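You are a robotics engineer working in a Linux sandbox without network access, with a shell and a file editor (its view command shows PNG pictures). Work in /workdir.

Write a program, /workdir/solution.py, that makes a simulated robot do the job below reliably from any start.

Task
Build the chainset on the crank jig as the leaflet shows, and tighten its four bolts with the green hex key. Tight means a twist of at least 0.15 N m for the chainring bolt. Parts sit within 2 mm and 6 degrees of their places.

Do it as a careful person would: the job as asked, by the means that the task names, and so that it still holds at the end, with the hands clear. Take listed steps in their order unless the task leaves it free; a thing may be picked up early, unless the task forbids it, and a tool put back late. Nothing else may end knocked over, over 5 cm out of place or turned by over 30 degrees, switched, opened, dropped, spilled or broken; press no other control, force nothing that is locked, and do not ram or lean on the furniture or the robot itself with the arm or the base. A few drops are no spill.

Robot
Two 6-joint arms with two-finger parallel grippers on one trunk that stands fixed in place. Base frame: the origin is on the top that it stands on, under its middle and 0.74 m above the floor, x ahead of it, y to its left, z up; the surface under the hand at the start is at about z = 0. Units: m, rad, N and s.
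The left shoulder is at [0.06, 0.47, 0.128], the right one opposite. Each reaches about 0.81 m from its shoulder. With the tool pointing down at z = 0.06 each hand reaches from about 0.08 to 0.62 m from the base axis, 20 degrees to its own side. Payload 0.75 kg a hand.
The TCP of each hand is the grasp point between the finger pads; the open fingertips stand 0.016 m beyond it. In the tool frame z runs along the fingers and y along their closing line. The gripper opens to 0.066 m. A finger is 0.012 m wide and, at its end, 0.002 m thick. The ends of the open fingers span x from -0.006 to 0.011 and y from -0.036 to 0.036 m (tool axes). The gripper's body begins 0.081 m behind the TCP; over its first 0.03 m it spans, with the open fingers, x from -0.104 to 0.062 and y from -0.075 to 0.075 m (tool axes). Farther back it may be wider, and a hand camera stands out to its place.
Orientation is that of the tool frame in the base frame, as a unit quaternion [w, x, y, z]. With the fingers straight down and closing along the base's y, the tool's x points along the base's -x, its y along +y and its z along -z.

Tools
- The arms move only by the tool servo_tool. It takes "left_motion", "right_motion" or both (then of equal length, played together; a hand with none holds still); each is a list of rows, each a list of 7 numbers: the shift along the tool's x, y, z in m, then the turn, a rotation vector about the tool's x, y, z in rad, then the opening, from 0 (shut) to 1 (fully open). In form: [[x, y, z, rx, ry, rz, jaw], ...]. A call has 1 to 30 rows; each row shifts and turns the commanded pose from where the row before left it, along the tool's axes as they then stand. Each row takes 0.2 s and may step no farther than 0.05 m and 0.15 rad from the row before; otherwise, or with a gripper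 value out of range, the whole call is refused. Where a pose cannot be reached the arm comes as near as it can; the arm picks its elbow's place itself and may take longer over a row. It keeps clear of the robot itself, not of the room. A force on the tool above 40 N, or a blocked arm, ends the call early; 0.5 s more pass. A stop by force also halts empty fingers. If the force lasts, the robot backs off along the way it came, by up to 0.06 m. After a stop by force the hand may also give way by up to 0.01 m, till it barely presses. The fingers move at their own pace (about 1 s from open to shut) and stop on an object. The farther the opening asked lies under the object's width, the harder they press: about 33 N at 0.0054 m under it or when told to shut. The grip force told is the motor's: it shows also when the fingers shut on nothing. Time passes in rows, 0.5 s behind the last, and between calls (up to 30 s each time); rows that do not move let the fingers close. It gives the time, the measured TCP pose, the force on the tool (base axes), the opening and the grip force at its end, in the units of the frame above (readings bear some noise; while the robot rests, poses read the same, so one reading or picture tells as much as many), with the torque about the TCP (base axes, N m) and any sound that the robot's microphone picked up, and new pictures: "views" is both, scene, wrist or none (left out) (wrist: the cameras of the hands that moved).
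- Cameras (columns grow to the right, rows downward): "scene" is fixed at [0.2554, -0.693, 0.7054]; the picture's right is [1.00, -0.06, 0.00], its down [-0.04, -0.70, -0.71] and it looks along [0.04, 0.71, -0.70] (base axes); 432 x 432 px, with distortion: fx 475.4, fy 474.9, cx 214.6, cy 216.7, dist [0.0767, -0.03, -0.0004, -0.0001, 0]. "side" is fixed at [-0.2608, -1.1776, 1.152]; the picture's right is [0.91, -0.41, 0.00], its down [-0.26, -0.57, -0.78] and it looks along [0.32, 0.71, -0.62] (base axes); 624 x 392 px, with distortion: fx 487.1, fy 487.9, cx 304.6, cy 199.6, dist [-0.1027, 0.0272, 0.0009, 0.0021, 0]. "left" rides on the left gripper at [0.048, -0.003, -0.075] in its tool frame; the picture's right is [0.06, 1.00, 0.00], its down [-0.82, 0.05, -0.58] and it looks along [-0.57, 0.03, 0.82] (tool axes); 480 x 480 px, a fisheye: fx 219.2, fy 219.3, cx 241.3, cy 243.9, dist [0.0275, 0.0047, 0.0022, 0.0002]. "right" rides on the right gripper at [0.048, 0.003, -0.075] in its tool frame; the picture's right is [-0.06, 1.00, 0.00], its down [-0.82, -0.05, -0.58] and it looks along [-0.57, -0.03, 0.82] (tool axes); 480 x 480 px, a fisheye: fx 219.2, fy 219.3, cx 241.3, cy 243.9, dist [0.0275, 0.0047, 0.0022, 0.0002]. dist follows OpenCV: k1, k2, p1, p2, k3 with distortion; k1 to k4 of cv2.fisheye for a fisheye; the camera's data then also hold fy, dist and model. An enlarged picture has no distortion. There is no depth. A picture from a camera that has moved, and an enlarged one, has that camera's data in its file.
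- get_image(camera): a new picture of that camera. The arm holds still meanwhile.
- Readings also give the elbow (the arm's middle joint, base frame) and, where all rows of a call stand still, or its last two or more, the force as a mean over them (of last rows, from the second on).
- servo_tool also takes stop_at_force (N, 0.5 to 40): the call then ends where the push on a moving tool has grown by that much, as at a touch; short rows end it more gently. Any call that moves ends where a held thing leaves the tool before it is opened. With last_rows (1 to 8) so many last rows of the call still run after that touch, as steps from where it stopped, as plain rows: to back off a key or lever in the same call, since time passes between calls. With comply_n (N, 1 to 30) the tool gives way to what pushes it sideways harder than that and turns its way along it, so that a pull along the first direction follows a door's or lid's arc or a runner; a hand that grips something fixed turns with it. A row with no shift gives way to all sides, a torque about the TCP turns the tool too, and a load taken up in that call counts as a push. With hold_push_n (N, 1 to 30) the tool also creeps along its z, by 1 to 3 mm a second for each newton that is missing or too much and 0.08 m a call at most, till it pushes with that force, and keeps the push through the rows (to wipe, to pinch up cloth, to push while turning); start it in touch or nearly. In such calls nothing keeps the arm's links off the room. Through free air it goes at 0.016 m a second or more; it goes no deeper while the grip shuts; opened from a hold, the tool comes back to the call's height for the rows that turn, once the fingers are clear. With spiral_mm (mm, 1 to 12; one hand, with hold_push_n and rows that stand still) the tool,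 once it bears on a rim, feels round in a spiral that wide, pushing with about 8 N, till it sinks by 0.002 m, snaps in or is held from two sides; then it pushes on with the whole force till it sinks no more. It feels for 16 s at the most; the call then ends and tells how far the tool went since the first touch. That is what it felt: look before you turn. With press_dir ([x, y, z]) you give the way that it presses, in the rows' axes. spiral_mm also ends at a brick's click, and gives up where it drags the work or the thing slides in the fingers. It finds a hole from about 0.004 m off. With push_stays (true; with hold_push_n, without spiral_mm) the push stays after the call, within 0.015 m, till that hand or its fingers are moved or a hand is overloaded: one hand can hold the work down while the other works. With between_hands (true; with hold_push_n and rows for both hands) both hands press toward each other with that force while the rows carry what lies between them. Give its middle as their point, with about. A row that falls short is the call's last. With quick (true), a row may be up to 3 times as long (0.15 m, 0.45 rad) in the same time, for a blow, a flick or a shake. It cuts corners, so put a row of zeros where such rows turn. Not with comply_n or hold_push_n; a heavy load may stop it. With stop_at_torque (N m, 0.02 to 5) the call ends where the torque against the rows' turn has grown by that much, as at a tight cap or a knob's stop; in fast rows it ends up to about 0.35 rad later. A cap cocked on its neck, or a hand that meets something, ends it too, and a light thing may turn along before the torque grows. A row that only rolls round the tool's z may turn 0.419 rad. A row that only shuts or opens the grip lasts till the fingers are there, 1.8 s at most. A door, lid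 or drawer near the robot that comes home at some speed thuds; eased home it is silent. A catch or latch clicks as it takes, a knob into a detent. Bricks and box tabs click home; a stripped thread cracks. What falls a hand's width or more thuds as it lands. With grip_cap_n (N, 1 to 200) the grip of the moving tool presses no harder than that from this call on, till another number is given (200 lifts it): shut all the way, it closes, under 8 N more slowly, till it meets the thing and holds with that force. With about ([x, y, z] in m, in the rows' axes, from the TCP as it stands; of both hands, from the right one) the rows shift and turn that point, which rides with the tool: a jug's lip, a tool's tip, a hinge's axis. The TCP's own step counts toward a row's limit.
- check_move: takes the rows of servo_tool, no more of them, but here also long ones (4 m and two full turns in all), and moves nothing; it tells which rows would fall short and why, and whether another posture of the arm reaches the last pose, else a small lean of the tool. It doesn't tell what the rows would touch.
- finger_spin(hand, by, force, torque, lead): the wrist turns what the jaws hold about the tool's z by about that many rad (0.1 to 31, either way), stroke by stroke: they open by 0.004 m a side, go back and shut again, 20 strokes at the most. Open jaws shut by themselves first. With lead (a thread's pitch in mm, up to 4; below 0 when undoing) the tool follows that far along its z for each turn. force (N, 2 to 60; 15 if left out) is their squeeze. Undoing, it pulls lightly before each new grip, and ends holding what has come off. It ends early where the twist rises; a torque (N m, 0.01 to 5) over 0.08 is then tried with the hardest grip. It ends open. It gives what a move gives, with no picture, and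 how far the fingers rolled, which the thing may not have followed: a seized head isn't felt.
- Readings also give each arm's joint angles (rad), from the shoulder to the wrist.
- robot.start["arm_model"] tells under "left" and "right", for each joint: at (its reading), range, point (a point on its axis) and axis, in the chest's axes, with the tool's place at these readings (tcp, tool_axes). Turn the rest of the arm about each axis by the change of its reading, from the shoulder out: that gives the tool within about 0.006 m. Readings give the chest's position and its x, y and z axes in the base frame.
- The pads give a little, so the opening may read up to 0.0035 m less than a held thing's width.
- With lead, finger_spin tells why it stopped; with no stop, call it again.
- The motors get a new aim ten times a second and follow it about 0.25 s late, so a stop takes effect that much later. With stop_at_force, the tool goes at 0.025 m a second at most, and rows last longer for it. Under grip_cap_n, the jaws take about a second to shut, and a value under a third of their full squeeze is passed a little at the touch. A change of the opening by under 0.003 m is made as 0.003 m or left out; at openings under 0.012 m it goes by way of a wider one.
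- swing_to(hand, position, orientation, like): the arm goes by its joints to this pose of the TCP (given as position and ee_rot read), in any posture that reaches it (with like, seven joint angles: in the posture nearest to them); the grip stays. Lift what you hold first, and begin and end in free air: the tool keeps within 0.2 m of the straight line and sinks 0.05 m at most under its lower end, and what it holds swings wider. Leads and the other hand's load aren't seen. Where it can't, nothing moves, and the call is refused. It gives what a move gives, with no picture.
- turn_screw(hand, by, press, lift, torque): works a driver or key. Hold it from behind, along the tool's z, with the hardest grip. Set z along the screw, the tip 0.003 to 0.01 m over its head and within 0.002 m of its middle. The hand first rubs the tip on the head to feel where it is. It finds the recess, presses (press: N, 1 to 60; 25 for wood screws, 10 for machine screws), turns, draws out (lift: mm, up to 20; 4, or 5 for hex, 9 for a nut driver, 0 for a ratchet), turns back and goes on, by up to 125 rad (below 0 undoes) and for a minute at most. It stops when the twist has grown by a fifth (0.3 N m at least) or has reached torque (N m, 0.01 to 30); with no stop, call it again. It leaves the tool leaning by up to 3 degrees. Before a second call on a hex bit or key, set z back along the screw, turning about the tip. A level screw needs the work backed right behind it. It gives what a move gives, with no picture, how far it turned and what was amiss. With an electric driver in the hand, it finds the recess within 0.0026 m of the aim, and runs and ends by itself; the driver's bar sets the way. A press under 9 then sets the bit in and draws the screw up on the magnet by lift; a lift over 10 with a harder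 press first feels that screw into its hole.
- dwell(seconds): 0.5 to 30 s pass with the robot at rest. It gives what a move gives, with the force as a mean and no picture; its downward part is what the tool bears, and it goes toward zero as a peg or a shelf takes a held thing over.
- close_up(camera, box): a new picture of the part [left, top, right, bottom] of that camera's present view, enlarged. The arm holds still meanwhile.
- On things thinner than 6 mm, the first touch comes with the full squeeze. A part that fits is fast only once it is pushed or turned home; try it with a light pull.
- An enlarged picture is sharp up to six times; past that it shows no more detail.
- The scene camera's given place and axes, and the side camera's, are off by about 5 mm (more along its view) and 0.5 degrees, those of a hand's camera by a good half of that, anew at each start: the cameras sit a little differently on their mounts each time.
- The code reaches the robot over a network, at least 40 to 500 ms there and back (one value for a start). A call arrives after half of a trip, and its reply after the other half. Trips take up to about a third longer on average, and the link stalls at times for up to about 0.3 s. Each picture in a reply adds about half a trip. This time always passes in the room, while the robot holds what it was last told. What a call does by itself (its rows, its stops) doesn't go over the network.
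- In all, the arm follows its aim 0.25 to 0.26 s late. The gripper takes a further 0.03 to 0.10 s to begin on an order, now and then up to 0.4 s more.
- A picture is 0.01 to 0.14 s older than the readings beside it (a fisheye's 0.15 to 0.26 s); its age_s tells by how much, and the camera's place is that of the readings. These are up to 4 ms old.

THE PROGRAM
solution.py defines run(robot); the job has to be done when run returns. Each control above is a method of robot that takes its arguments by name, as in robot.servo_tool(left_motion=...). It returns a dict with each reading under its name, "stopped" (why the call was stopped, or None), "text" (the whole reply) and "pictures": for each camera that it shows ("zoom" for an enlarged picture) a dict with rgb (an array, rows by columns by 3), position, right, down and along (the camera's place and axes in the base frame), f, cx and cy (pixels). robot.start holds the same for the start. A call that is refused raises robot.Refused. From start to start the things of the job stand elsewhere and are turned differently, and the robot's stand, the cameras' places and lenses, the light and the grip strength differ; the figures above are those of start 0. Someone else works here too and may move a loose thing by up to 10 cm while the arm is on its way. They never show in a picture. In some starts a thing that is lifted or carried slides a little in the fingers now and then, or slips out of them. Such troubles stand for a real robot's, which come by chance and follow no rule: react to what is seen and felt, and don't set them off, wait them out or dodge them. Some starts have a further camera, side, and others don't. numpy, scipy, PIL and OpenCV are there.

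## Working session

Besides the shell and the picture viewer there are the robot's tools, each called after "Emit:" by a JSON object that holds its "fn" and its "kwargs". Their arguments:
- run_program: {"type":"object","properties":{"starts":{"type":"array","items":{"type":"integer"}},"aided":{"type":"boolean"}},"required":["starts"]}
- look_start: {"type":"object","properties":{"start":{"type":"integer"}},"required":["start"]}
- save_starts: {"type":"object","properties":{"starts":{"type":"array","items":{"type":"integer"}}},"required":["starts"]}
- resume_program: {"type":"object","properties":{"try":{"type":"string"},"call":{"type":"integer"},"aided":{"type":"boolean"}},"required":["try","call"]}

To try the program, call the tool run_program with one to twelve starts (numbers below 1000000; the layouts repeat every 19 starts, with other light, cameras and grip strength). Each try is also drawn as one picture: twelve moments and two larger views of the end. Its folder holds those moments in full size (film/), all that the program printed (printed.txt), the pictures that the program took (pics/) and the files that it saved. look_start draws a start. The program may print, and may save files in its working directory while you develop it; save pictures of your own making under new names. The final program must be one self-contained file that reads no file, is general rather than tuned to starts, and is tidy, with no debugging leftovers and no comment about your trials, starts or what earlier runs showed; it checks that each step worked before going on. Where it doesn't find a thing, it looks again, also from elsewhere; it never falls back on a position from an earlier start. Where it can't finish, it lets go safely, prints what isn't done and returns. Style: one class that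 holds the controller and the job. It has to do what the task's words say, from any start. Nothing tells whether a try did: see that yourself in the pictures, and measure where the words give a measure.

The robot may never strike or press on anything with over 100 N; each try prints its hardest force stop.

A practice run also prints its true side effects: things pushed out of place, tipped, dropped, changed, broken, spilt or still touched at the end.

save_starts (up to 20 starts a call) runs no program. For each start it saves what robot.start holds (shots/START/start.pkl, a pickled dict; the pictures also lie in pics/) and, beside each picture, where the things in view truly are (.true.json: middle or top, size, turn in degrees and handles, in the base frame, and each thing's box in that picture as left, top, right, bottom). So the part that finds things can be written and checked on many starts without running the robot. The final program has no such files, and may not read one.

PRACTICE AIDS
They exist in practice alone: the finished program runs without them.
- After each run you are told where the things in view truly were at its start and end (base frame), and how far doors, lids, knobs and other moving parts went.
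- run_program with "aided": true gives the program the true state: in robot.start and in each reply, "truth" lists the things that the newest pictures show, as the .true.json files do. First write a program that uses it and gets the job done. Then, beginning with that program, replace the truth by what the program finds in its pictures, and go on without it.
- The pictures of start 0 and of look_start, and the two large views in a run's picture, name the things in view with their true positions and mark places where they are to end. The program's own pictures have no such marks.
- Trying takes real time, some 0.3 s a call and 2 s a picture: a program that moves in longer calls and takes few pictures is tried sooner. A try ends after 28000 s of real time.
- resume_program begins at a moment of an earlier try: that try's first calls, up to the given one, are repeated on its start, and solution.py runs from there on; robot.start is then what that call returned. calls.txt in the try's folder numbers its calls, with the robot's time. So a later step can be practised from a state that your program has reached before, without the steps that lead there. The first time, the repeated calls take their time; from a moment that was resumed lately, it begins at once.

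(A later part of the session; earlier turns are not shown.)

```bash
cd /workdir && cat src/d_arm.py src/e_core.py
```

```text
# ---------------------------------------------------------------- arms

SHOULDER = {'left': np.array([60.0, 470.0, 128.0]), 'right': np.array([60.0, -470.0, 128.0])}
MIRROR = {'left': np.array([-1, 1, 1, -1, 1, -1]), 'right': np.ones(6)}
FULL_OPENING, ELBOW_LEFTMOST = 66.0, 490.0
UPPER_ARM, FOREARM, HAND = (59.55, 300.0), 300.0, 199.7
JOINT_LOW = np.array([-3.054, -1.815, 0.20, -3.054, -1.832, -3.054])
JOINT_HIGH = np.array([3.054, 1.221, 3.106, 3.054, 2.199, 3.054])
JOINT_AXES = np.array([EZ, EY, EY, EX, EY, EX])
LINKS = [np.eye(4), frame((UPPER_ARM[0], 0, UPPER_ARM[1]), (0, -np.pi / 2, 0)), at(FOREARM), np.eye(4), np.eye(4),
         frame((HAND, 0, 0), (0, np.pi / 2, 0))]
FOREARM_POINTS = np.array(list(itertools.product(np.linspace(0, FOREARM, 11), (-22, 22), (-22, 22))))
HAND_CORNERS = np.array([(0, 55, -92), (0, -55, -92), (-85, 0, -129), (34, 0, -120), (0, 37, -36), (0, -37, -36),
                         (0, 0, -170)])


def chain(side, joints):
    """The frames that the six joints turn, and the tool's."""
    pose, frames = frame(SHOULDER[side]), []
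    for axis, angle, link in zip(JOINT_AXES, joints, LINKS):
        frames.append(pose @ frame(turn=axis * angle))
        pose = frames[-1] @ link
    return frames + [pose]


def forward(side, joints):
    return chain(side, joints)[-1]


def jacobian(side, joints):
    """Shift of the TCP and turn of the tool (base axes) for each joint."""
    *frames, tool = chain(side, joints)
    axes = np.array([f[:3, :3] @ axis for f, axis in zip(frames, JOINT_AXES)])
    return np.c_[np.cross(axes, tool[:3, 3] - np.array(frames)[:, :3, 3]), axes].T


def backward(side, tool):
    """Joint angles (elbow up, wrist bent down) for a tool pose, or None where it is too far."""
    wrist = tool[:3, 3] - HAND * tool[:3, 2] - SHOULDER[side]
    upper, span = np.hypot(*UPPER_ARM), norm(wrist)
    if not 120 < span < upper + FOREARM:
        return None
    slant = np.arctan2(*UPPER_ARM)
    lift = np.arccos((upper ** 2 + span ** 2 - FOREARM ** 2) / (2 * upper * span))
    bend = np.pi - np.arccos((upper ** 2 + FOREARM ** 2 - span ** 2) / (2 * upper * FOREARM))
    joints = [np.arctan2(wrist[1], wrist[0]), np.arccos(wrist[2] / span) - lift - slant, bend + slant]
    forearm = frame(turn=EZ * joints[0]) @ frame(turn=EY * (joints[1] + joints[2] - np.pi / 2))
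    m = forearm[:3, :3].T @ tool[:3, :3] @ LINKS[-1][:3, :3].T
    return np.array(joints + [np.arctan2(m[1, 0], -m[2, 0]), np.arccos(np.clip(m[0, 0], -1, 1)),
                              np.arctan2(m[0, 1], m[0, 2])])


def elbow_reach(joints):
    return UPPER_ARM[0] * np.cos(joints[1]) + UPPER_ARM[1] * np.sin(joints[1])


def leeway(side, joints):
    """How far the joints stay from their ends and from a stretched elbow or wrist (negative: out of reach)."""
    if joints is None:
        return -1.0
    elbow = SHOULDER[side][1] + np.sin(joints[0]) * elbow_reach(joints)
    return min((joints - JOINT_LOW).min(), (JOINT_HIGH - joints).min(), joints[2] - 0.4, joints[4] - 0.2,
               (ELBOW_LEFTMOST - elbow) / 100)


def own_gap(joints, tool):
    """How far the hand stays from its own arm's foot and upper arm; the tool's pose is taken from the shoulder."""
    points, upper = apply(tool, HAND_CORNERS), np.r_[polar(np.sin(joints[1]), joints[0]), np.cos(joints[1])]
    beside = points - np.outer(np.clip(points @ upper, 0, UPPER_ARM[1]), upper)
    return min(norm(beside).min() - 82, norm(points + 84 * EZ).min() - 140)


def passable(path):
    return all(joints is not None for joints in path)


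def lead(joints, way):
    """How far the motors' aims lie from joints that are moving each way: by their friction, and by their sag."""
    lever = elbow_reach(joints) + 0.5 * FOREARM * np.sin(joints[1] + joints[2])
    return 1e-3 * (np.array([2.4, 8.2 + 0.0385 * lever, 7.3, 3.4, 3.8, 3.5]) * way - [0, 6.2 + 0.0535 * lever, 6, 0, 0, 0])


def hand_pose(point, heading, lean=0.0):
    """Tool pose at a point: its camera faces along `heading`, and its wrist leans that way by `lean`."""
    return at(*point, heading) @ frame(turn=(0, np.pi + lean, 0))


def adjoint(pose):
    """Carries a small shift and turn out of a frame that has this pose."""
    turn = pose[:3, :3]
    return np.block([[turn, np.cross(pose[:3, 3], turn.T).T], [np.zeros((3, 3)), turn]])


def read_pose(reply, side):
    w, *vector = reply[side + '_ee_rot']
    return frame(np.array(reply[side + '_position']) * 1000, Rotation.from_quat([*vector, w]).as_rotvec())


def read_joints(reply, side):
    """The joint readings, sharpened by the finer reading of the tool's place."""
    joints = np.delete(reply[side + '_joint angles'], 2) * MIRROR[side]
    read, reckoned = read_pose(reply, side), forward(side, joints)
    miss = np.r_[read[:3, 3] - reckoned[:3, 3], six_of(read @ inv(reckoned))[3:]]
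    trust = np.repeat([1 / 0.1, 1 / 0.001], 3)
    rows = np.vstack([jacobian(side, joints) * trust[:, None], np.eye(6) / 0.0006])
    return joints + np.linalg.lstsq(rows, np.r_[miss * trust, np.zeros(6)], rcond=None)[0]


# ---------------------------------------------------------------- hands (in the tool's frame)

TIP_Z, TIP_MIDDLE, TIP_HALF = 15.55, 3.2, 4.96
PADS = at(TIP_MIDDLE, 0, TIP_Z - 3)
HAND_BOXES = [((-22, 24), (-76, 76), (-105, -79)), ((-110, -30), (-24, 24), (-140, -88)),
              ((-32, 32), (-35, 35), (-225, -105)), ((24, 63), (-12, 12), (-88, -63))]
HAND_POINTS = np.vstack([list(itertools.product(*(np.linspace(*span, int(np.ptp(span) / 18) + 2) for span in box)))
                         for box in HAND_BOXES])
# The leans (in degrees) at which a part may be pinched, each with a cost.
LEANS = {**dict.fromkeys(LARGE, {0: 0, 15: 0.4, -15: 0.4, 25: 0.6, 35: 0.9, -30: 0.9}),
         'spacer': {30: 0, 35: 0.1, 38: 0.2, 20: 0.25, 10: 0.5, 0: 0.75, -45: 1, -55: 1, 50: 1.2},
         'bolt': {0: 0, 15: 0.1, -15: 0.1, 30: 0.2, -45: 0.2, -38: 0.3, -30: 0.5, 37: 0.5, 45: 1, 54: 1}}


def finger_section(back):
    """The spans in x and y of a finger, so far behind its tip; y counts from the half opening."""
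    return ((TIP_MIDDLE - TIP_HALF - 0.345 * back, TIP_MIDDLE + TIP_HALF + 0.189 * back),
            (0.096 * back - 0.09, 1.5 + 0.465 * back))


def both_fingers(points, opening):
    return [(np.array(points) + EY * opening / 2) * (1, side, 1) for side in (1, -1)]


@functools.lru_cache(64)
def finger_points(opening):
    points = [(x, y, TIP_Z - back) for back in (0, 2, 5, 9, 14, 20, 27, 35, 44, 54, 65, 78)
              for x, y in itertools.product(*(np.linspace(*span, n) for span, n in zip(finger_section(back), (5, 3))))]
    return np.vstack(both_fingers(points + list(itertools.product([31], (5, 17, 29), (-44, -60))), opening))


def finger_outline(opening):
    """The fingers' edges that their own camera sees against the bench."""
    ((far, near), (inner, outer)), ((far_up, near_up), (inner_up, outer_up)) = finger_section(0), finger_section(34)
    edges = [((far + 0.5, inner, TIP_Z), (near - 0.5, inner, TIP_Z)), ((far, inner, TIP_Z), (far_up, inner_up, TIP_Z - 34)),
             ((near, outer, TIP_Z), (near_up, outer_up, TIP_Z - 34))]
    return Record(name='fingers', shape=wires(np.vstack(both_fingers(edges, opening)), 0.7), pose=np.eye(4))


def finger_shade(opening, pad=0.8):
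    """What the hand hides from a camera."""
    wedge = [(x, y, TIP_Z - back) for back in (-pad, 72)
             for x, y in itertools.product(*(np.add(span, (-pad, pad)) for span in finger_section(back)))]
    wedge += list(itertools.product((-27, 22), (7, 34), [-80]))
    knuckle = [(x, y, z) for x, z in ((19, -36), (30, -45), (32, -54), (29, -62), (19, -64)) for y in (4, 30)]
    hulls = both_fingers(wedge, opening) + both_fingers(knuckle, opening)
    hulls += [list(itertools.product(*box)) for box in HAND_BOXES[:3]]
    return Record(name='hand', shape=shape([], hulls), pose=np.eye(4))


def pinch_pose(point, heading, lean, depth):
    """The tool's pose with the middle of its pads at a point and the lowest corner of its tips `depth` below."""
    back = max(0.3, (depth - TIP_HALF * abs(np.sin(lean))) / np.cos(lean))
    aside = np.sign(lean) * max(0.0, TIP_HALF - (depth - back * np.cos(lean)) / max(abs(np.sin(lean)), 1e-6))
    return hand_pose(point, heading, lean) @ at(aside - TIP_MIDDLE, 0, back - TIP_Z)


def way_out(tool):
    """The way that open fingers leave what lies between them."""
    return EZ if abs(tool[2, 1]) < 0.7 else -tool[:3, 2]


def pinches(kind, pose, from_top=False):
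    """The ways to take a part at this pose: the tool's pose, the width between the fingers, and a cost.

    The key is taken by an end of its handle or, `from_top`, in line with its shaft.
    """
    if kind == 'key' and from_top:
        return [(pose @ at(z=KEY_LENGTH - 3, yaw=yaw * DEG) @ frame(turn=EX * np.pi), 16, 0) for yaw in (90, -90)]
    if kind == 'key':
        return [(pose @ at(yaw=end) @ at(0, 26, KEY_LENGTH - KEY_HANDLE / 2, slant * DEG) @ frame(turn=EX * np.pi / 2)
                 @ at(yaw=np.pi * (slant > 0)) @ at(-TIP_MIDDLE, 0, 4.5 - TIP_Z), KEY_HANDLE, abs(slant) / 100)
                for end, slant in itertools.product((0, np.pi), range(-90, 91, 10)) if abs(slant) >= 20]
    found = []
    for point, closing, width, depths, extra in holds(kind, pose):
        for flip, (lean, cost), depth in itertools.product((1, -1), LEANS[kind].items(), depths):
            tool = pinch_pose(point, bearing(closing) + flip * np.pi / 2, lean * DEG, depth)
            unseen = kind in LARGE and (inv(tool) @ pose)[0, 3] < -15
            found.append((tool, width, extra + cost + 0.4 * (depths[0] - depth) + 2 * unseen))
    return found


# ---------------------------------------------------------------- room on the bench

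MAP_CORNER, MAP_SIZE = np.array([-700, -600]), np.array([1400, 1100])
LEAFLET_FOOT, LEAFLET_HALF = 172, 330


def terrain(pieces):
    """Heights of all that stands on the bench, a cell to the millimetre, widened by each of several margins."""
    x, y = (np.arange(size) + corner for size, corner in zip(MAP_SIZE, MAP_CORNER))
    heights = np.outer(np.clip(2.2 * (y - LEAFLET_FOOT), 0, 280), np.abs(x) < LEAFLET_HALF).astype(np.float32)
    patches = []
    for p in pieces:
        for solid in p.shape.solids:
            rings = [[apply(p.pose, np.c_[o, np.full(len(o), z)]) for o in solid.outlines]
                     for z in (solid.low[2], solid.high[2])]
            corners = np.vstack(rings[0] + rings[1])
            flat = abs(p.pose[2, 2]) > 0.9
            outlines = rings[1] if flat else [cv2.convexHull(corners[:, :2].astype(np.float32))[:, 0]]
            patches.append((corners[:, 2].max(), [o[:, :2] for o in outlines]))
    drawn = np.zeros_like(heights)
    for top, outlines in sorted(patches, key=lambda patch: patch[0]):
        cv2.fillPoly(drawn, [np.rint((o - MAP_CORNER) * 16).astype(np.int32) for o in outlines], float(top), shift=4)
    heights = np.maximum(heights, drawn)
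    return {margin: (cv2.erode if margin < 0 else cv2.dilate)(
        heights, cv2.getStructuringElement(cv2.MORPH_ELLIPSE, (2 * abs(margin) + 1,) * 2)) for margin in (-3, 0, 2, 4, 10)}


def height_at(heights, points):
    cells = np.clip(np.rint(np.asarray(points)[..., :2] - MAP_CORNER).astype(int), 0, MAP_SIZE - 1)
    return heights[cells[..., 1], cells[..., 0]]


def draped(heights, grid):
    return np.dstack([grid[..., :2], height_at(heights, grid)])


def headroom(heights, points):
    return (points[:, 2] - height_at(heights, points)).min()


def crowding(ground, tool, fingers):
    """A cost for how near the hand comes to other things; infinite where it would do more than brush them."""
    body, points = headroom(ground[10], apply(tool, HAND_POINTS)), apply(tool, fingers)
    if body < 5 or min(headroom(ground[-3], points), headroom(ground[0], points[fingers[:, 2] == TIP_Z])) < -0.5:
        return np.inf
    return max(0, 15 - body) / 10 + sum(cost for margin, cost in ((0, 6), (2, 1.5), (4, 0.5))
                                        if headroom(ground[margin], points) < -0.5)


# ---------------------------------------------------------------- the robot's ways

# How far a joint lands from where it is sent.
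SCATTER = np.array([1.2, 3.0, 2.5, 2.2, 2.5, 2.2]) * 1e-3
# Likely errors: of the board's place, then for each arm of its foot, its joint readings and its camera's mount.
ARM_ERRORS = np.r_[1.5, 1.5, 2, [0.004] * 3, 0.012, 0.02, 0.025, 0.04, 0.045, 0.045, [3] * 3, [0.006] * 3]
ERRORS = np.r_[9, 9, 3, 0.003, 0.003, 0.014, ARM_ERRORS, ARM_ERRORS]
SLACK = np.diag(np.repeat([0.5, 0.003], 3) ** 2)
GRIP_DOUBT = np.diag([1.2, 0.7, 1.2, 0.025, 0.04, 0.025]) ** 2
CREEP = np.diag([0.3, 0.2, 0.3, 0.004, 0.01, 0.004]) ** 2
SLIP = np.diag([4, 1, 4, 0.04, 0.25, 0.04]) ** 2
SURE = 0.35
SHOULDER_ONLY = np.eye(6)[1]
PARKED = {'left': hand_pose((380, 390, 220), 0), 'right': hand_pose((340, -400, 240), 0)}

# For each kind of part: the points at which it is threaded on, how deep, from what heights it may be let fall home,
# how closely it is aimed (level, height, tilt, yaw), how far from its seat (level, height) it may seem once it is
# there, by what share a picture may err about its distance, and how much of its outline a picture has to show.
FITS = {'crank': Record(bores=[(0, 0, 0), (CRANK_LENGTH, 0, 0)], entry=13, drops=(0, 3), aim=(0.9, 2, 0.014, 0.008),
                        off=(2, 2.3), fuzz=0.006, sure=SURE),
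        **{kind: Record(bores=np.c_[POSTS, np.zeros(4)], entry=POST_TOP - STACK[kind], drops=drops,
                        aim=(0.6, 1.5, 0.02, 0.008), off=(1.7, high), fuzz=0.003, sure=SURE)
           for kind, drops, high in (('guard', (0, 3, 6), 2.3), ('big', (0, 2, 4), 2.3), ('small', (0, 0.7), 1.4))},
        'spacer': Record(bores=[(0, 0, 0)], entry=7, drops=(0, 1, 2.5), aim=(0.6, 1.5, 0.035, 0.1),
                         off=(3, 4.5), fuzz=0.012, sure=SURE),
        'bolt': Record(bores=[(0, 0, 0)], entry=2, drops=(0,), aim=(0.6, 1.5, 0.035, 0.1),
                       off=(2.5, 9), fuzz=0.07, sure=0.26),
        'key': Record(bores=[(0, 0, 0)], entry=35, drops=(0,), aim=(0.6, 1.5, 0.025, 0.1),
                      off=(4, 6), fuzz=0.012, sure=SURE)}
ORDER = [('crank', None), ('guard', None), ('big', None), ('spacer0', 1), ('spacer1', 2), ('spacer2', 0), ('spacer3', 3),
         ('small', None)]
BOLTS = {f'bolt{post}': post for post in (0, 2, 3, 1)}
TIGHT = 0.48


class ChainsetBuilder:
    """Both arms, what is known of the bench (in the board's frame), and the job.

    A step that goes amiss raises RuntimeError; `persist` then clears the hands and takes it up again.
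    """

    def __init__(self, robot):
        self.robot = robot
        self.arms = {}
        for k, side in enumerate(SHOULDER):
            lens, read = view_of(robot.start['pictures'][side]), read_pose(robot.start, side)
            self.arms[side] = Record(side=side, slot=np.arange(18) + 6 + 18 * k, lens=lens, mount=inv(read) @ lens.read,
                                     command=read, jaw=FULL_OPENING, droop=np.zeros(6), lag=np.zeros(6),
                                     trim=np.eye(4), blur=SLACK, held=None, grip=None, doubt=GRIP_DOUBT, watching=False)
        self.note(robot.start)
        self.base = np.eye(4)
        self.errors, self.error_cov = np.zeros(len(ERRORS)), np.diag(ERRORS ** 2)
        self.sightings = []
        self.places = {'board': np.eye(4), **STANDS, 'key': KEY_STAND, **{f'spacer{k}': PEGS[k] for k in range(4)}}
        self.lost, self.seated, self.fumbles = {}, set(), []

    # ------------------------------------------------------------ where the hands truly are

    def note(self, reply):
        for side, arm in self.arms.items():
            arm.joints = read_joints(reply, side)
            arm.opening = reply[side + '_opening'] * 1000
            arm.force, arm.torque = norm(reply[side + '_contact_force']), reply[side + '_moment'][2]
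        return reply

    def other(self, arm):
        return self.arms['left' if arm.side == 'right' else 'right']

    def holder(self, name):
        return next((arm for arm in self.arms.values() if arm.held == name), None)

    def foot(self, arm):
        """The arm's frame at its shoulder."""
        return nudge(self.errors[:6]) @ self.base @ frame(SHOULDER[arm.side]) @ nudge(self.errors[arm.slot[:6]])

    def eye(self, arm):
        """The camera's pose in the tool's frame."""
        return arm.mount @ nudge(self.errors[arm.slot[12:]])

    def links(self, arm, joints):
        root = self.foot(arm) @ frame(-SHOULDER[arm.side])
        return [root @ link for link in chain(arm.side, joints + self.errors[arm.slot[6:12]])]

    def tool(self, arm, joints=None):
        return self.links(arm, arm.joints if joints is None else joints)[-1] @ arm.trim

    def joints_for(self, arm, tool):
        """The joint readings at which the tool truly has this pose, or None."""
        joints = backward(arm.side, frame(SHOULDER[arm.side]) @ inv(self.foot(arm)) @ tool @ inv(arm.trim))
        return None if joints is None else wrap(joints - self.errors[arm.slot[6:12]])

    def foresee(self, arm, joints):
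        """The camera's pose at these readings (with None: in the tool's frame), and how the errors move it."""
        camera, slopes = self.eye(arm), np.zeros((6, len(ERRORS)))
        slopes[:, arm.slot[12:]] = np.eye(6)
        if joints is not None:
            *links, tool = self.links(arm, joints)
            camera = tool @ camera
            slopes[:, :6] = adjoint(inv(camera))
            slopes[:, arm.slot[:6]] = adjoint(inv(camera) @ self.foot(arm))
            for column, link, axis in zip(arm.slot[6:12], inv(camera) @ np.array(links), JOINT_AXES):
                slopes[:, column] = np.r_[np.cross(link[:3, 3], link[:3, :3] @ axis), link[:3, :3] @ axis]
        return camera, slopes

    def learn(self, arm, joints, guess, prior, found, slack):
        """Adds what a picture told of the camera's pose, and finds the errors that explain all pictures best."""
        step, noise = evidence(found, prior)
        scale = np.linalg.inv(np.linalg.cholesky(noise + slack))
        alike = [s for s in self.sightings if s.arm is arm and joints is not None and s.joints is not None
                 and np.abs(s.joints - joints).max() < 0.05]
        self.sightings = [s for s in self.sightings if not any(s is other for other in alike[1:])]
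        self.sightings.append(Record(arm=arm, joints=joints, pose=guess @ inv(nudge(step)), scale=scale))
        for _ in range(3 if len(self.sightings) < 20 else 1):
            normal, pull = np.diag(ERRORS ** -2.0), -self.errors / ERRORS ** 2
            for sighting in self.sightings:
                camera, slopes = self.foresee(sighting.arm, sighting.joints)
                miss, rows = sighting.scale @ six_of(inv(camera) @ sighting.pose), sighting.scale @ slopes
                doubt = miss @ np.linalg.solve(np.eye(6) + rows @ self.error_cov @ rows.T, miss)
                normal += rows.T @ rows / (1 + doubt / 25)
                pull += rows.T @ miss / (1 + doubt / 25)
            self.error_cov = np.linalg.inv(normal)
            self.errors = self.errors + self.error_cov @ pull
```

```bash
cd /workdir && cat src/f_look.py
```

```text
    # ------------------------------------------------------------ looking

    def bench(self, without=()):
        return [piece(name, pose) for name, pose in self.places.items() if name not in without]

    def fixtures(self):
        """The robot's own parts that stand on the table."""
        return [piece('mast', at(*self.base[:2, 3]))] + [piece('foot', at(*self.foot(arm)[:2, 3]))
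                                                         for arm in self.arms.values()]

    def hands(self):
        """Both hands and their loads."""
        return [p for arm in self.arms.values()
                for p in shifted([finger_shade(arm.opening)] + ([piece(arm.held, arm.grip)] if arm.held else []),
                                 self.tool(arm))]

    def screens(self, name=None):
        """All that can hide the named part."""
        return [p for p in self.hands() + self.bench() if p.name != name]

    def camera(self, arm):
        return self.tool(arm) @ self.eye(arm)

    def blur_at(self, arm, pose):
        """The doubt about the camera's pose, as a covariance in another frame."""
        carry = adjoint(inv(pose) @ self.camera(arm))
        return carry @ arm.blur @ carry.T

    def sees(self, arm, tool, points, margin):
        """Which points the hand's camera has in view, past its fingers, when the tool has this pose."""
        points = apply(inv(tool @ self.eye(arm)), points)
        hidden = hidden_by(shifted([finger_shade(arm.opening)], inv(self.eye(arm))), points)
        return (norm(project(arm.lens, points) - arm.lens.centre) < arm.lens.size[0] / 2 - margin) & ~hidden

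    def photo(self, arm, points, pad):
        """A close-up, by the hand's camera, of those of the points that the fingers leave in sight."""
        points = np.atleast_2d(points)
        shown = self.sees(arm, self.tool(arm), points, 30)
        points = apply(inv(self.camera(arm)), points[shown] if shown.any() else points)
        pixels = project(arm.lens, points)
        half = int(np.clip(np.ptp(pixels, axis=0).max() / 2 + arm.lens.f[0] * np.arctan(pad / norm(points).min()), 38, 140))
        middle = (pixels.min(0) + pixels.max(0) - arm.lens.size) / 2
        column, row = (arm.lens.size / 2 + unit(middle) * min(norm(middle), 232 - half)).astype(int).tolist()
        reply = self.robot.close_up(camera=arm.side, box=[column - half, row - half, column + half, row + half])
        return view_of(reply['pictures']['zoom'])

    def take_bearings(self, arm, view, unsure=(), bent=False):
        """Tells from the known things in a picture where the camera is; an arm `bent` by a touch teaches nothing."""
        camera = self.camera(arm)
        slopes = self.foresee(arm, arm.joints)[1]
        arm.blur = 2 * (slopes @ self.error_cov @ slopes.T + SLACK * (5 if bent else 1))
        screens = self.hands() + [p for p in self.bench() if p.name in unsure]
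        found = match(view, shifted(self.bench(unsure), inv(camera)), shifted(screens, inv(camera)), np.eye(4), arm.blur)
        if found.score < 0.3 or found.count < 40:
            return
        if not bent:
            self.learn(arm, arm.joints, camera, arm.blur, found, SLACK)
        arm.trim = inv(self.links(arm, arm.joints)[-1]) @ camera @ inv(found.motion) @ inv(self.eye(arm))
        arm.blur = np.linalg.inv(np.linalg.inv(4 * found.cov) + np.linalg.inv(arm.blur))

    def study_fingers(self, arm):
        """Tells from the fingers' outline how the camera sits on the hand."""
        view = self.photo(arm, apply(self.tool(arm), (0, 0, 0)), arm.opening + 12)
        mount = arm.slot[12:]
        prior = 2 * self.error_cov[np.ix_(mount, mount)] + SLACK
        found = match(view, shifted([finger_outline(arm.opening)], inv(self.eye(arm))), [], np.eye(4), prior)
        if found.score > 0.6:
            self.learn(arm, None, self.eye(arm), prior, found, 0.02 * SLACK)
            arm.trim = np.eye(4)
        return found.score > 0.6

    def find_board(self, pictures):
        """Tells from the fixed cameras' pictures where the robot stands from the board."""
        kit, trials = self.bench(), []
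        for view in [view_of(picture) for name, picture in pictures.items() if name not in self.arms]:
            yaws = [at(yaw=yaw * DEG) for yaw in range(0, 360, 2)]
            for score, pose in sweep(view, view.read, kit, [], level_grid((350, 0, 18), 560, 4), yaws, 1):
                seen = inv(view.read) @ pose
                found = match(view, shifted(kit, seen), [], seen, np.diag([8, 8, 6, 0.01, 0.01, 0.025]) ** 2)
                trials.append((score + found.score, pose @ nudge(found.step)))
        score, pose = max(trials, key=lambda trial: trial[0], default=(0, np.eye(4)))
        self.base = inv(at(*pose[:2, 3], 0, bearing(pose[:, 0])))
        return score > 0.42

    def measure(self, arm, view, name, guess, spread):
        """The pose of a part near a guess, and how well the picture bears it out."""
        back, pivot = inv(self.camera(arm)), frame(apply(guess, MIDDLES[kind_of(name)]))
        prior = np.diag(np.square(spread)) + self.blur_at(arm, pivot)
        found = match(view, [piece(name, back @ guess)], shifted(self.screens(name), back), back @ pivot, prior)
        return inv(back) @ found.motion @ back @ guess, found.score

    def identify(self, arm, view, name, point, span):
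        """As `measure`, for a part that rests in any way within `span` of a point."""
        kind, camera, heights = kind_of(name), self.camera(arm), self.ground([name])[0]
        levels, cell, spread = (2, 20, 42, 62), 2.2, (3, 3, 8, 0.08, 0.08, 0.05)
        if kind in ROUND:
            levels, areas = np.unique(height_at(heights, level_grid(point, 16, 1)), return_counts=True)
            levels, cell, spread = levels[(areas > 60) & (levels < 80)], 0.4, (0.4, 0.4, 0.2, 0.02, 0.02, 0.06)
        trials = []
        for level in levels:
            ray = camera[:3, 3] - point
            grid = level_grid(point + ray * (level + 5 - point[2]) / ray[2], span + 30 * cell, cell)
            poses = [at(z=level, yaw=yaw * DEG) @ rest for rest, yaws in RESTS[kind] for yaw in yaws]
            for score, pose in sweep(view, camera, [piece(name, np.eye(4))], self.screens(name), grid, poses, 4):
                under = height_at(heights, circle(4.5, apply(pose, MIDDLES[kind])[:2]))
                if kind not in ROUND or np.mean(under == level) > 0.25:
                    trials.append((score, pose))
        found = [(None, 0.0)]
        for score, pose in sorted(trials, key=lambda trial: -trial[0])[:1 if kind == 'spacer' else 4]:
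            pose, fit = self.measure(arm, view, name, pose, spread)
            found.append((pose, (score + fit) / 2 if kind == 'bolt' else fit))
        return max(found, key=lambda trial: trial[1])

    def at_hand(self, points):
        """Which points lie on the part of the bench from which things can be taken."""
        feet = np.min([norm(points[..., :2] - self.foot(arm)[:2, 3]) for arm in self.arms.values()], 0)
        ahead = apply(inv(self.base), points)[..., 0]
        return (points[..., 2] < 76) & (points[..., 1] < LEAFLET_FOOT) & (ahead > 30) & (feet > 112)

    def in_sight(self, arm, view, points):
        """Which points of the bench a picture shows."""
        back = inv(self.camera(arm))
        shown = in_picture(view, apply(back, points)) & self.at_hand(points)
        shown[shown] = self.sees(arm, self.tool(arm), points[shown], 35)
        shown[shown] = ~hidden_by(shifted(self.screens() + self.fixtures(), back), apply(back, points[shown]), 1.5)
        return shown

    def suspects(self, arm, view, name, spot, heights):
        """Points round a spot at which a wide picture, and close-ups of its specks, seem to show such a part."""
        trials = []
        if kind_of(name) in ROUND:
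            grid, eye = draped(heights, level_grid(spot, 260, 1.5)), self.camera(arm)
            for row, col in specks(view, apply(inv(eye), grid), grid[..., 2], self.in_sight(arm, view, grid))[:6]:
                ray = eye[:3, 3] - grid[row, col]
                point = grid[row, col] + 5 * ray / ray[2]
                trials.append(self.identify(arm, self.photo(arm, point, 24), name, point, 10))
        else:
            trials.append(self.identify(arm, view, name, spot, 150))
        return [apply(pose, MIDDLES[kind_of(name)]) for pose, score in sorted(trials, key=lambda trial: -trial[1])
                if score > SURE]

    def search(self, names):
        """Looks from one place after another, the likeliest first, for these parts of one kind; true if it finds all."""
        missing, heights = list(names), terrain(self.bench())[0]
        centre, spread = (self.lost[names[0]], 50) if names[0] in self.lost else (RACK, 220)
        cells = draped(self.ground()[0], level_grid((0, 0, 0), 520, 8))
        unseen = self.at_hand(cells) * (1 + (norm(cells - centre) / spread) ** 2 / 4) ** -2
        for roll in (0, 1, -1) * 4:
            likely = cv2.GaussianBlur(unseen, (0, 0), 8, borderType=cv2.BORDER_CONSTANT)
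            spot = cells[np.unravel_index(likely.argmax(), likely.shape)]
            arm = self.hover(spot, 280, roll)
            view = self.photo(arm, spot, 220)
            self.take_bearings(arm, view)
            unseen *= np.where(self.in_sight(arm, view, cells), 0.15, 1 - 0.5 * (norm(cells - spot) < 90))
            for point in self.suspects(arm, view, missing[0], spot, heights):
                small = kind_of(missing[0]) in ROUND
                arm = self.hover(point, 190 if small else 240, roll)
                view = self.photo(arm, point, 40 if small else 130)
                self.take_bearings(arm, view)
                pose, score = self.identify(arm, view, missing[0], point, 12 if small else 50)
                if score > SURE + 0.06:
                    self.places[missing.pop(0)] = pose
                if not missing:
                    return True
        return False

    def lose(self, name, pose):
        """Notes that a part is no longer where it was thought to be."""
        self.places.pop(name, None)
        self.seated.discard(name)
        self.lost[name] = apply(pose, MIDDLES[kind_of(name)])

    def look_at(self, arm, name, pose):
        view = self.photo(arm, outline(name, pose), 28)
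        self.take_bearings(arm, view, [name])
        return view

    def check_place(self, arm, name, spread):
        """Looks at a part where it should lie, and notes where it does."""
        guess, kind = self.places[name], kind_of(name)
        view = self.look_at(arm, name, guess)
        if kind == 'bolt' and name not in self.seated:
            pose, score = self.identify(arm, view, name, apply(guess, MIDDLES[kind]), 2.5 * spread[0])
        else:
            pose, score = self.measure(arm, view, name, guess, spread)
        if score < FITS[kind].sure:
            self.lose(name, guess)
            raise RuntimeError(f'{name} is no longer where it was')
        self.places[name] = pose

    def check_seat(self, arm, name, seat):
        """Looks whether a part sits in its seat; if not, it counts as lost, or as lying where it is seen."""
        fit, self.places[name] = FITS[kind_of(name)], seat
        pose, score = self.measure(arm, self.look_at(arm, name, seat), name, seat, (0.6, 0.6, 2, 0.02, 0.02, 0.015))
        miss = np.abs(apply(inv(seat) @ pose, fit.bores) - fit.bores)
        if score < fit.sure:
            del self.places[name]
        elif norm(miss[:, :2]).max() < fit.off[0] and miss[:, 2].max() < fit.off[1]:
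            self.seated.add(name)
        else:
            self.places[name] = pose
        return name in self.seated

    def measure_grip(self, arm, viewer, view):
        """Corrects how the held part is thought to lie in the fingers by a picture of either hand's camera."""
        fit, back, pads = FITS[kind_of(arm.held)], inv(self.camera(viewer)), self.tool(arm) @ PADS
        screens = shifted(self.bench() + shifted([finger_shade(arm.opening + 2.5)], self.tool(arm)), back)
        ray, doubt, trials = inv(back @ pads)[:3, 3], arm.doubt + CREEP, []
        fuzz = block_diag(np.outer(ray, ray), 6 * (np.eye(3) - np.outer(unit(ray), unit(ray)))) * fit.fuzz ** 2
        own_blur, other_blur = (self.blur_at(either, pads) * (viewer is not arm) for either in (arm, viewer))
        for swing, widen in [(0, 0)] + [(swing, 0.6) for swing in (0, 0.35, -0.35, 0.7, -0.7, 1.1, -1.1)]:
            if swing and (viewer is not arm or max(trial[0] for trial in trials) > fit.sure + 0.03):
                break
            prior = doubt + own_blur + other_blur + 0.5 * GRIP_DOUBT + widen * SLIP + 0.05 * fuzz
            guess = back @ pads @ frame(turn=EY * swing) @ inv(PADS) @ arm.grip
            found = match(view, [piece(arm.held, guess)], screens, back @ pads, prior)
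            trials.append((found.score - 0.05 * widen - 0.03 * abs(swing), swing, *evidence(found, prior)))
        score, swing, step, noise = max(trials, key=lambda trial: trial[0])
        if score > fit.sure - 0.04:
            step, noise = six_of(nudge(step) @ frame(turn=EY * swing)), noise + fuzz + own_blur + other_blur
            doubt = doubt + SLIP * np.clip(step @ np.linalg.solve(doubt + noise, step) / 14 - 1, 0, 4)
            pull = np.linalg.solve(doubt + noise, step)
            arm.grip = PADS @ nudge(doubt @ pull) @ inv(PADS) @ arm.grip
            arm.trim = arm.trim @ PADS @ nudge(own_blur @ pull) @ inv(PADS)
            arm.doubt = doubt - doubt @ np.linalg.solve(doubt + noise, doubt)
        elif viewer is arm and kind_of(arm.held) not in ROUND:
            raise RuntimeError(f'{arm.held} is not to be seen in the fingers')

    def check_load(self, arm, below, bent=False):
        """Looks at the held part and the pose below that it is to have; gives the pose that it has."""
        if arm.opening < 4:
            raise RuntimeError(f'{arm.held} has left the fingers')
        trim, watcher = arm.trim, self.other(arm)
        if arm.held == 'key' and arm.grip[2, 2] < -0.7:
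            view = self.photo(arm, below[:3, 3], 60)
        else:
            view = self.photo(arm, np.vstack([outline(arm.held, p) for p in (self.tool(arm) @ arm.grip, below)]), 16)
            self.measure_grip(arm, arm, view)
        self.take_bearings(arm, view, bent=bent)
        if watcher.watching:
            view = self.photo(watcher, apply(self.tool(arm) @ arm.grip, [(0, 0, -12), (0, 0, 14)]), 24)
            self.take_bearings(watcher, view)
            self.measure_grip(arm, watcher, view)
        pose = self.tool(arm) @ arm.grip
        if bent:
            arm.trim = trim
        return pose
```

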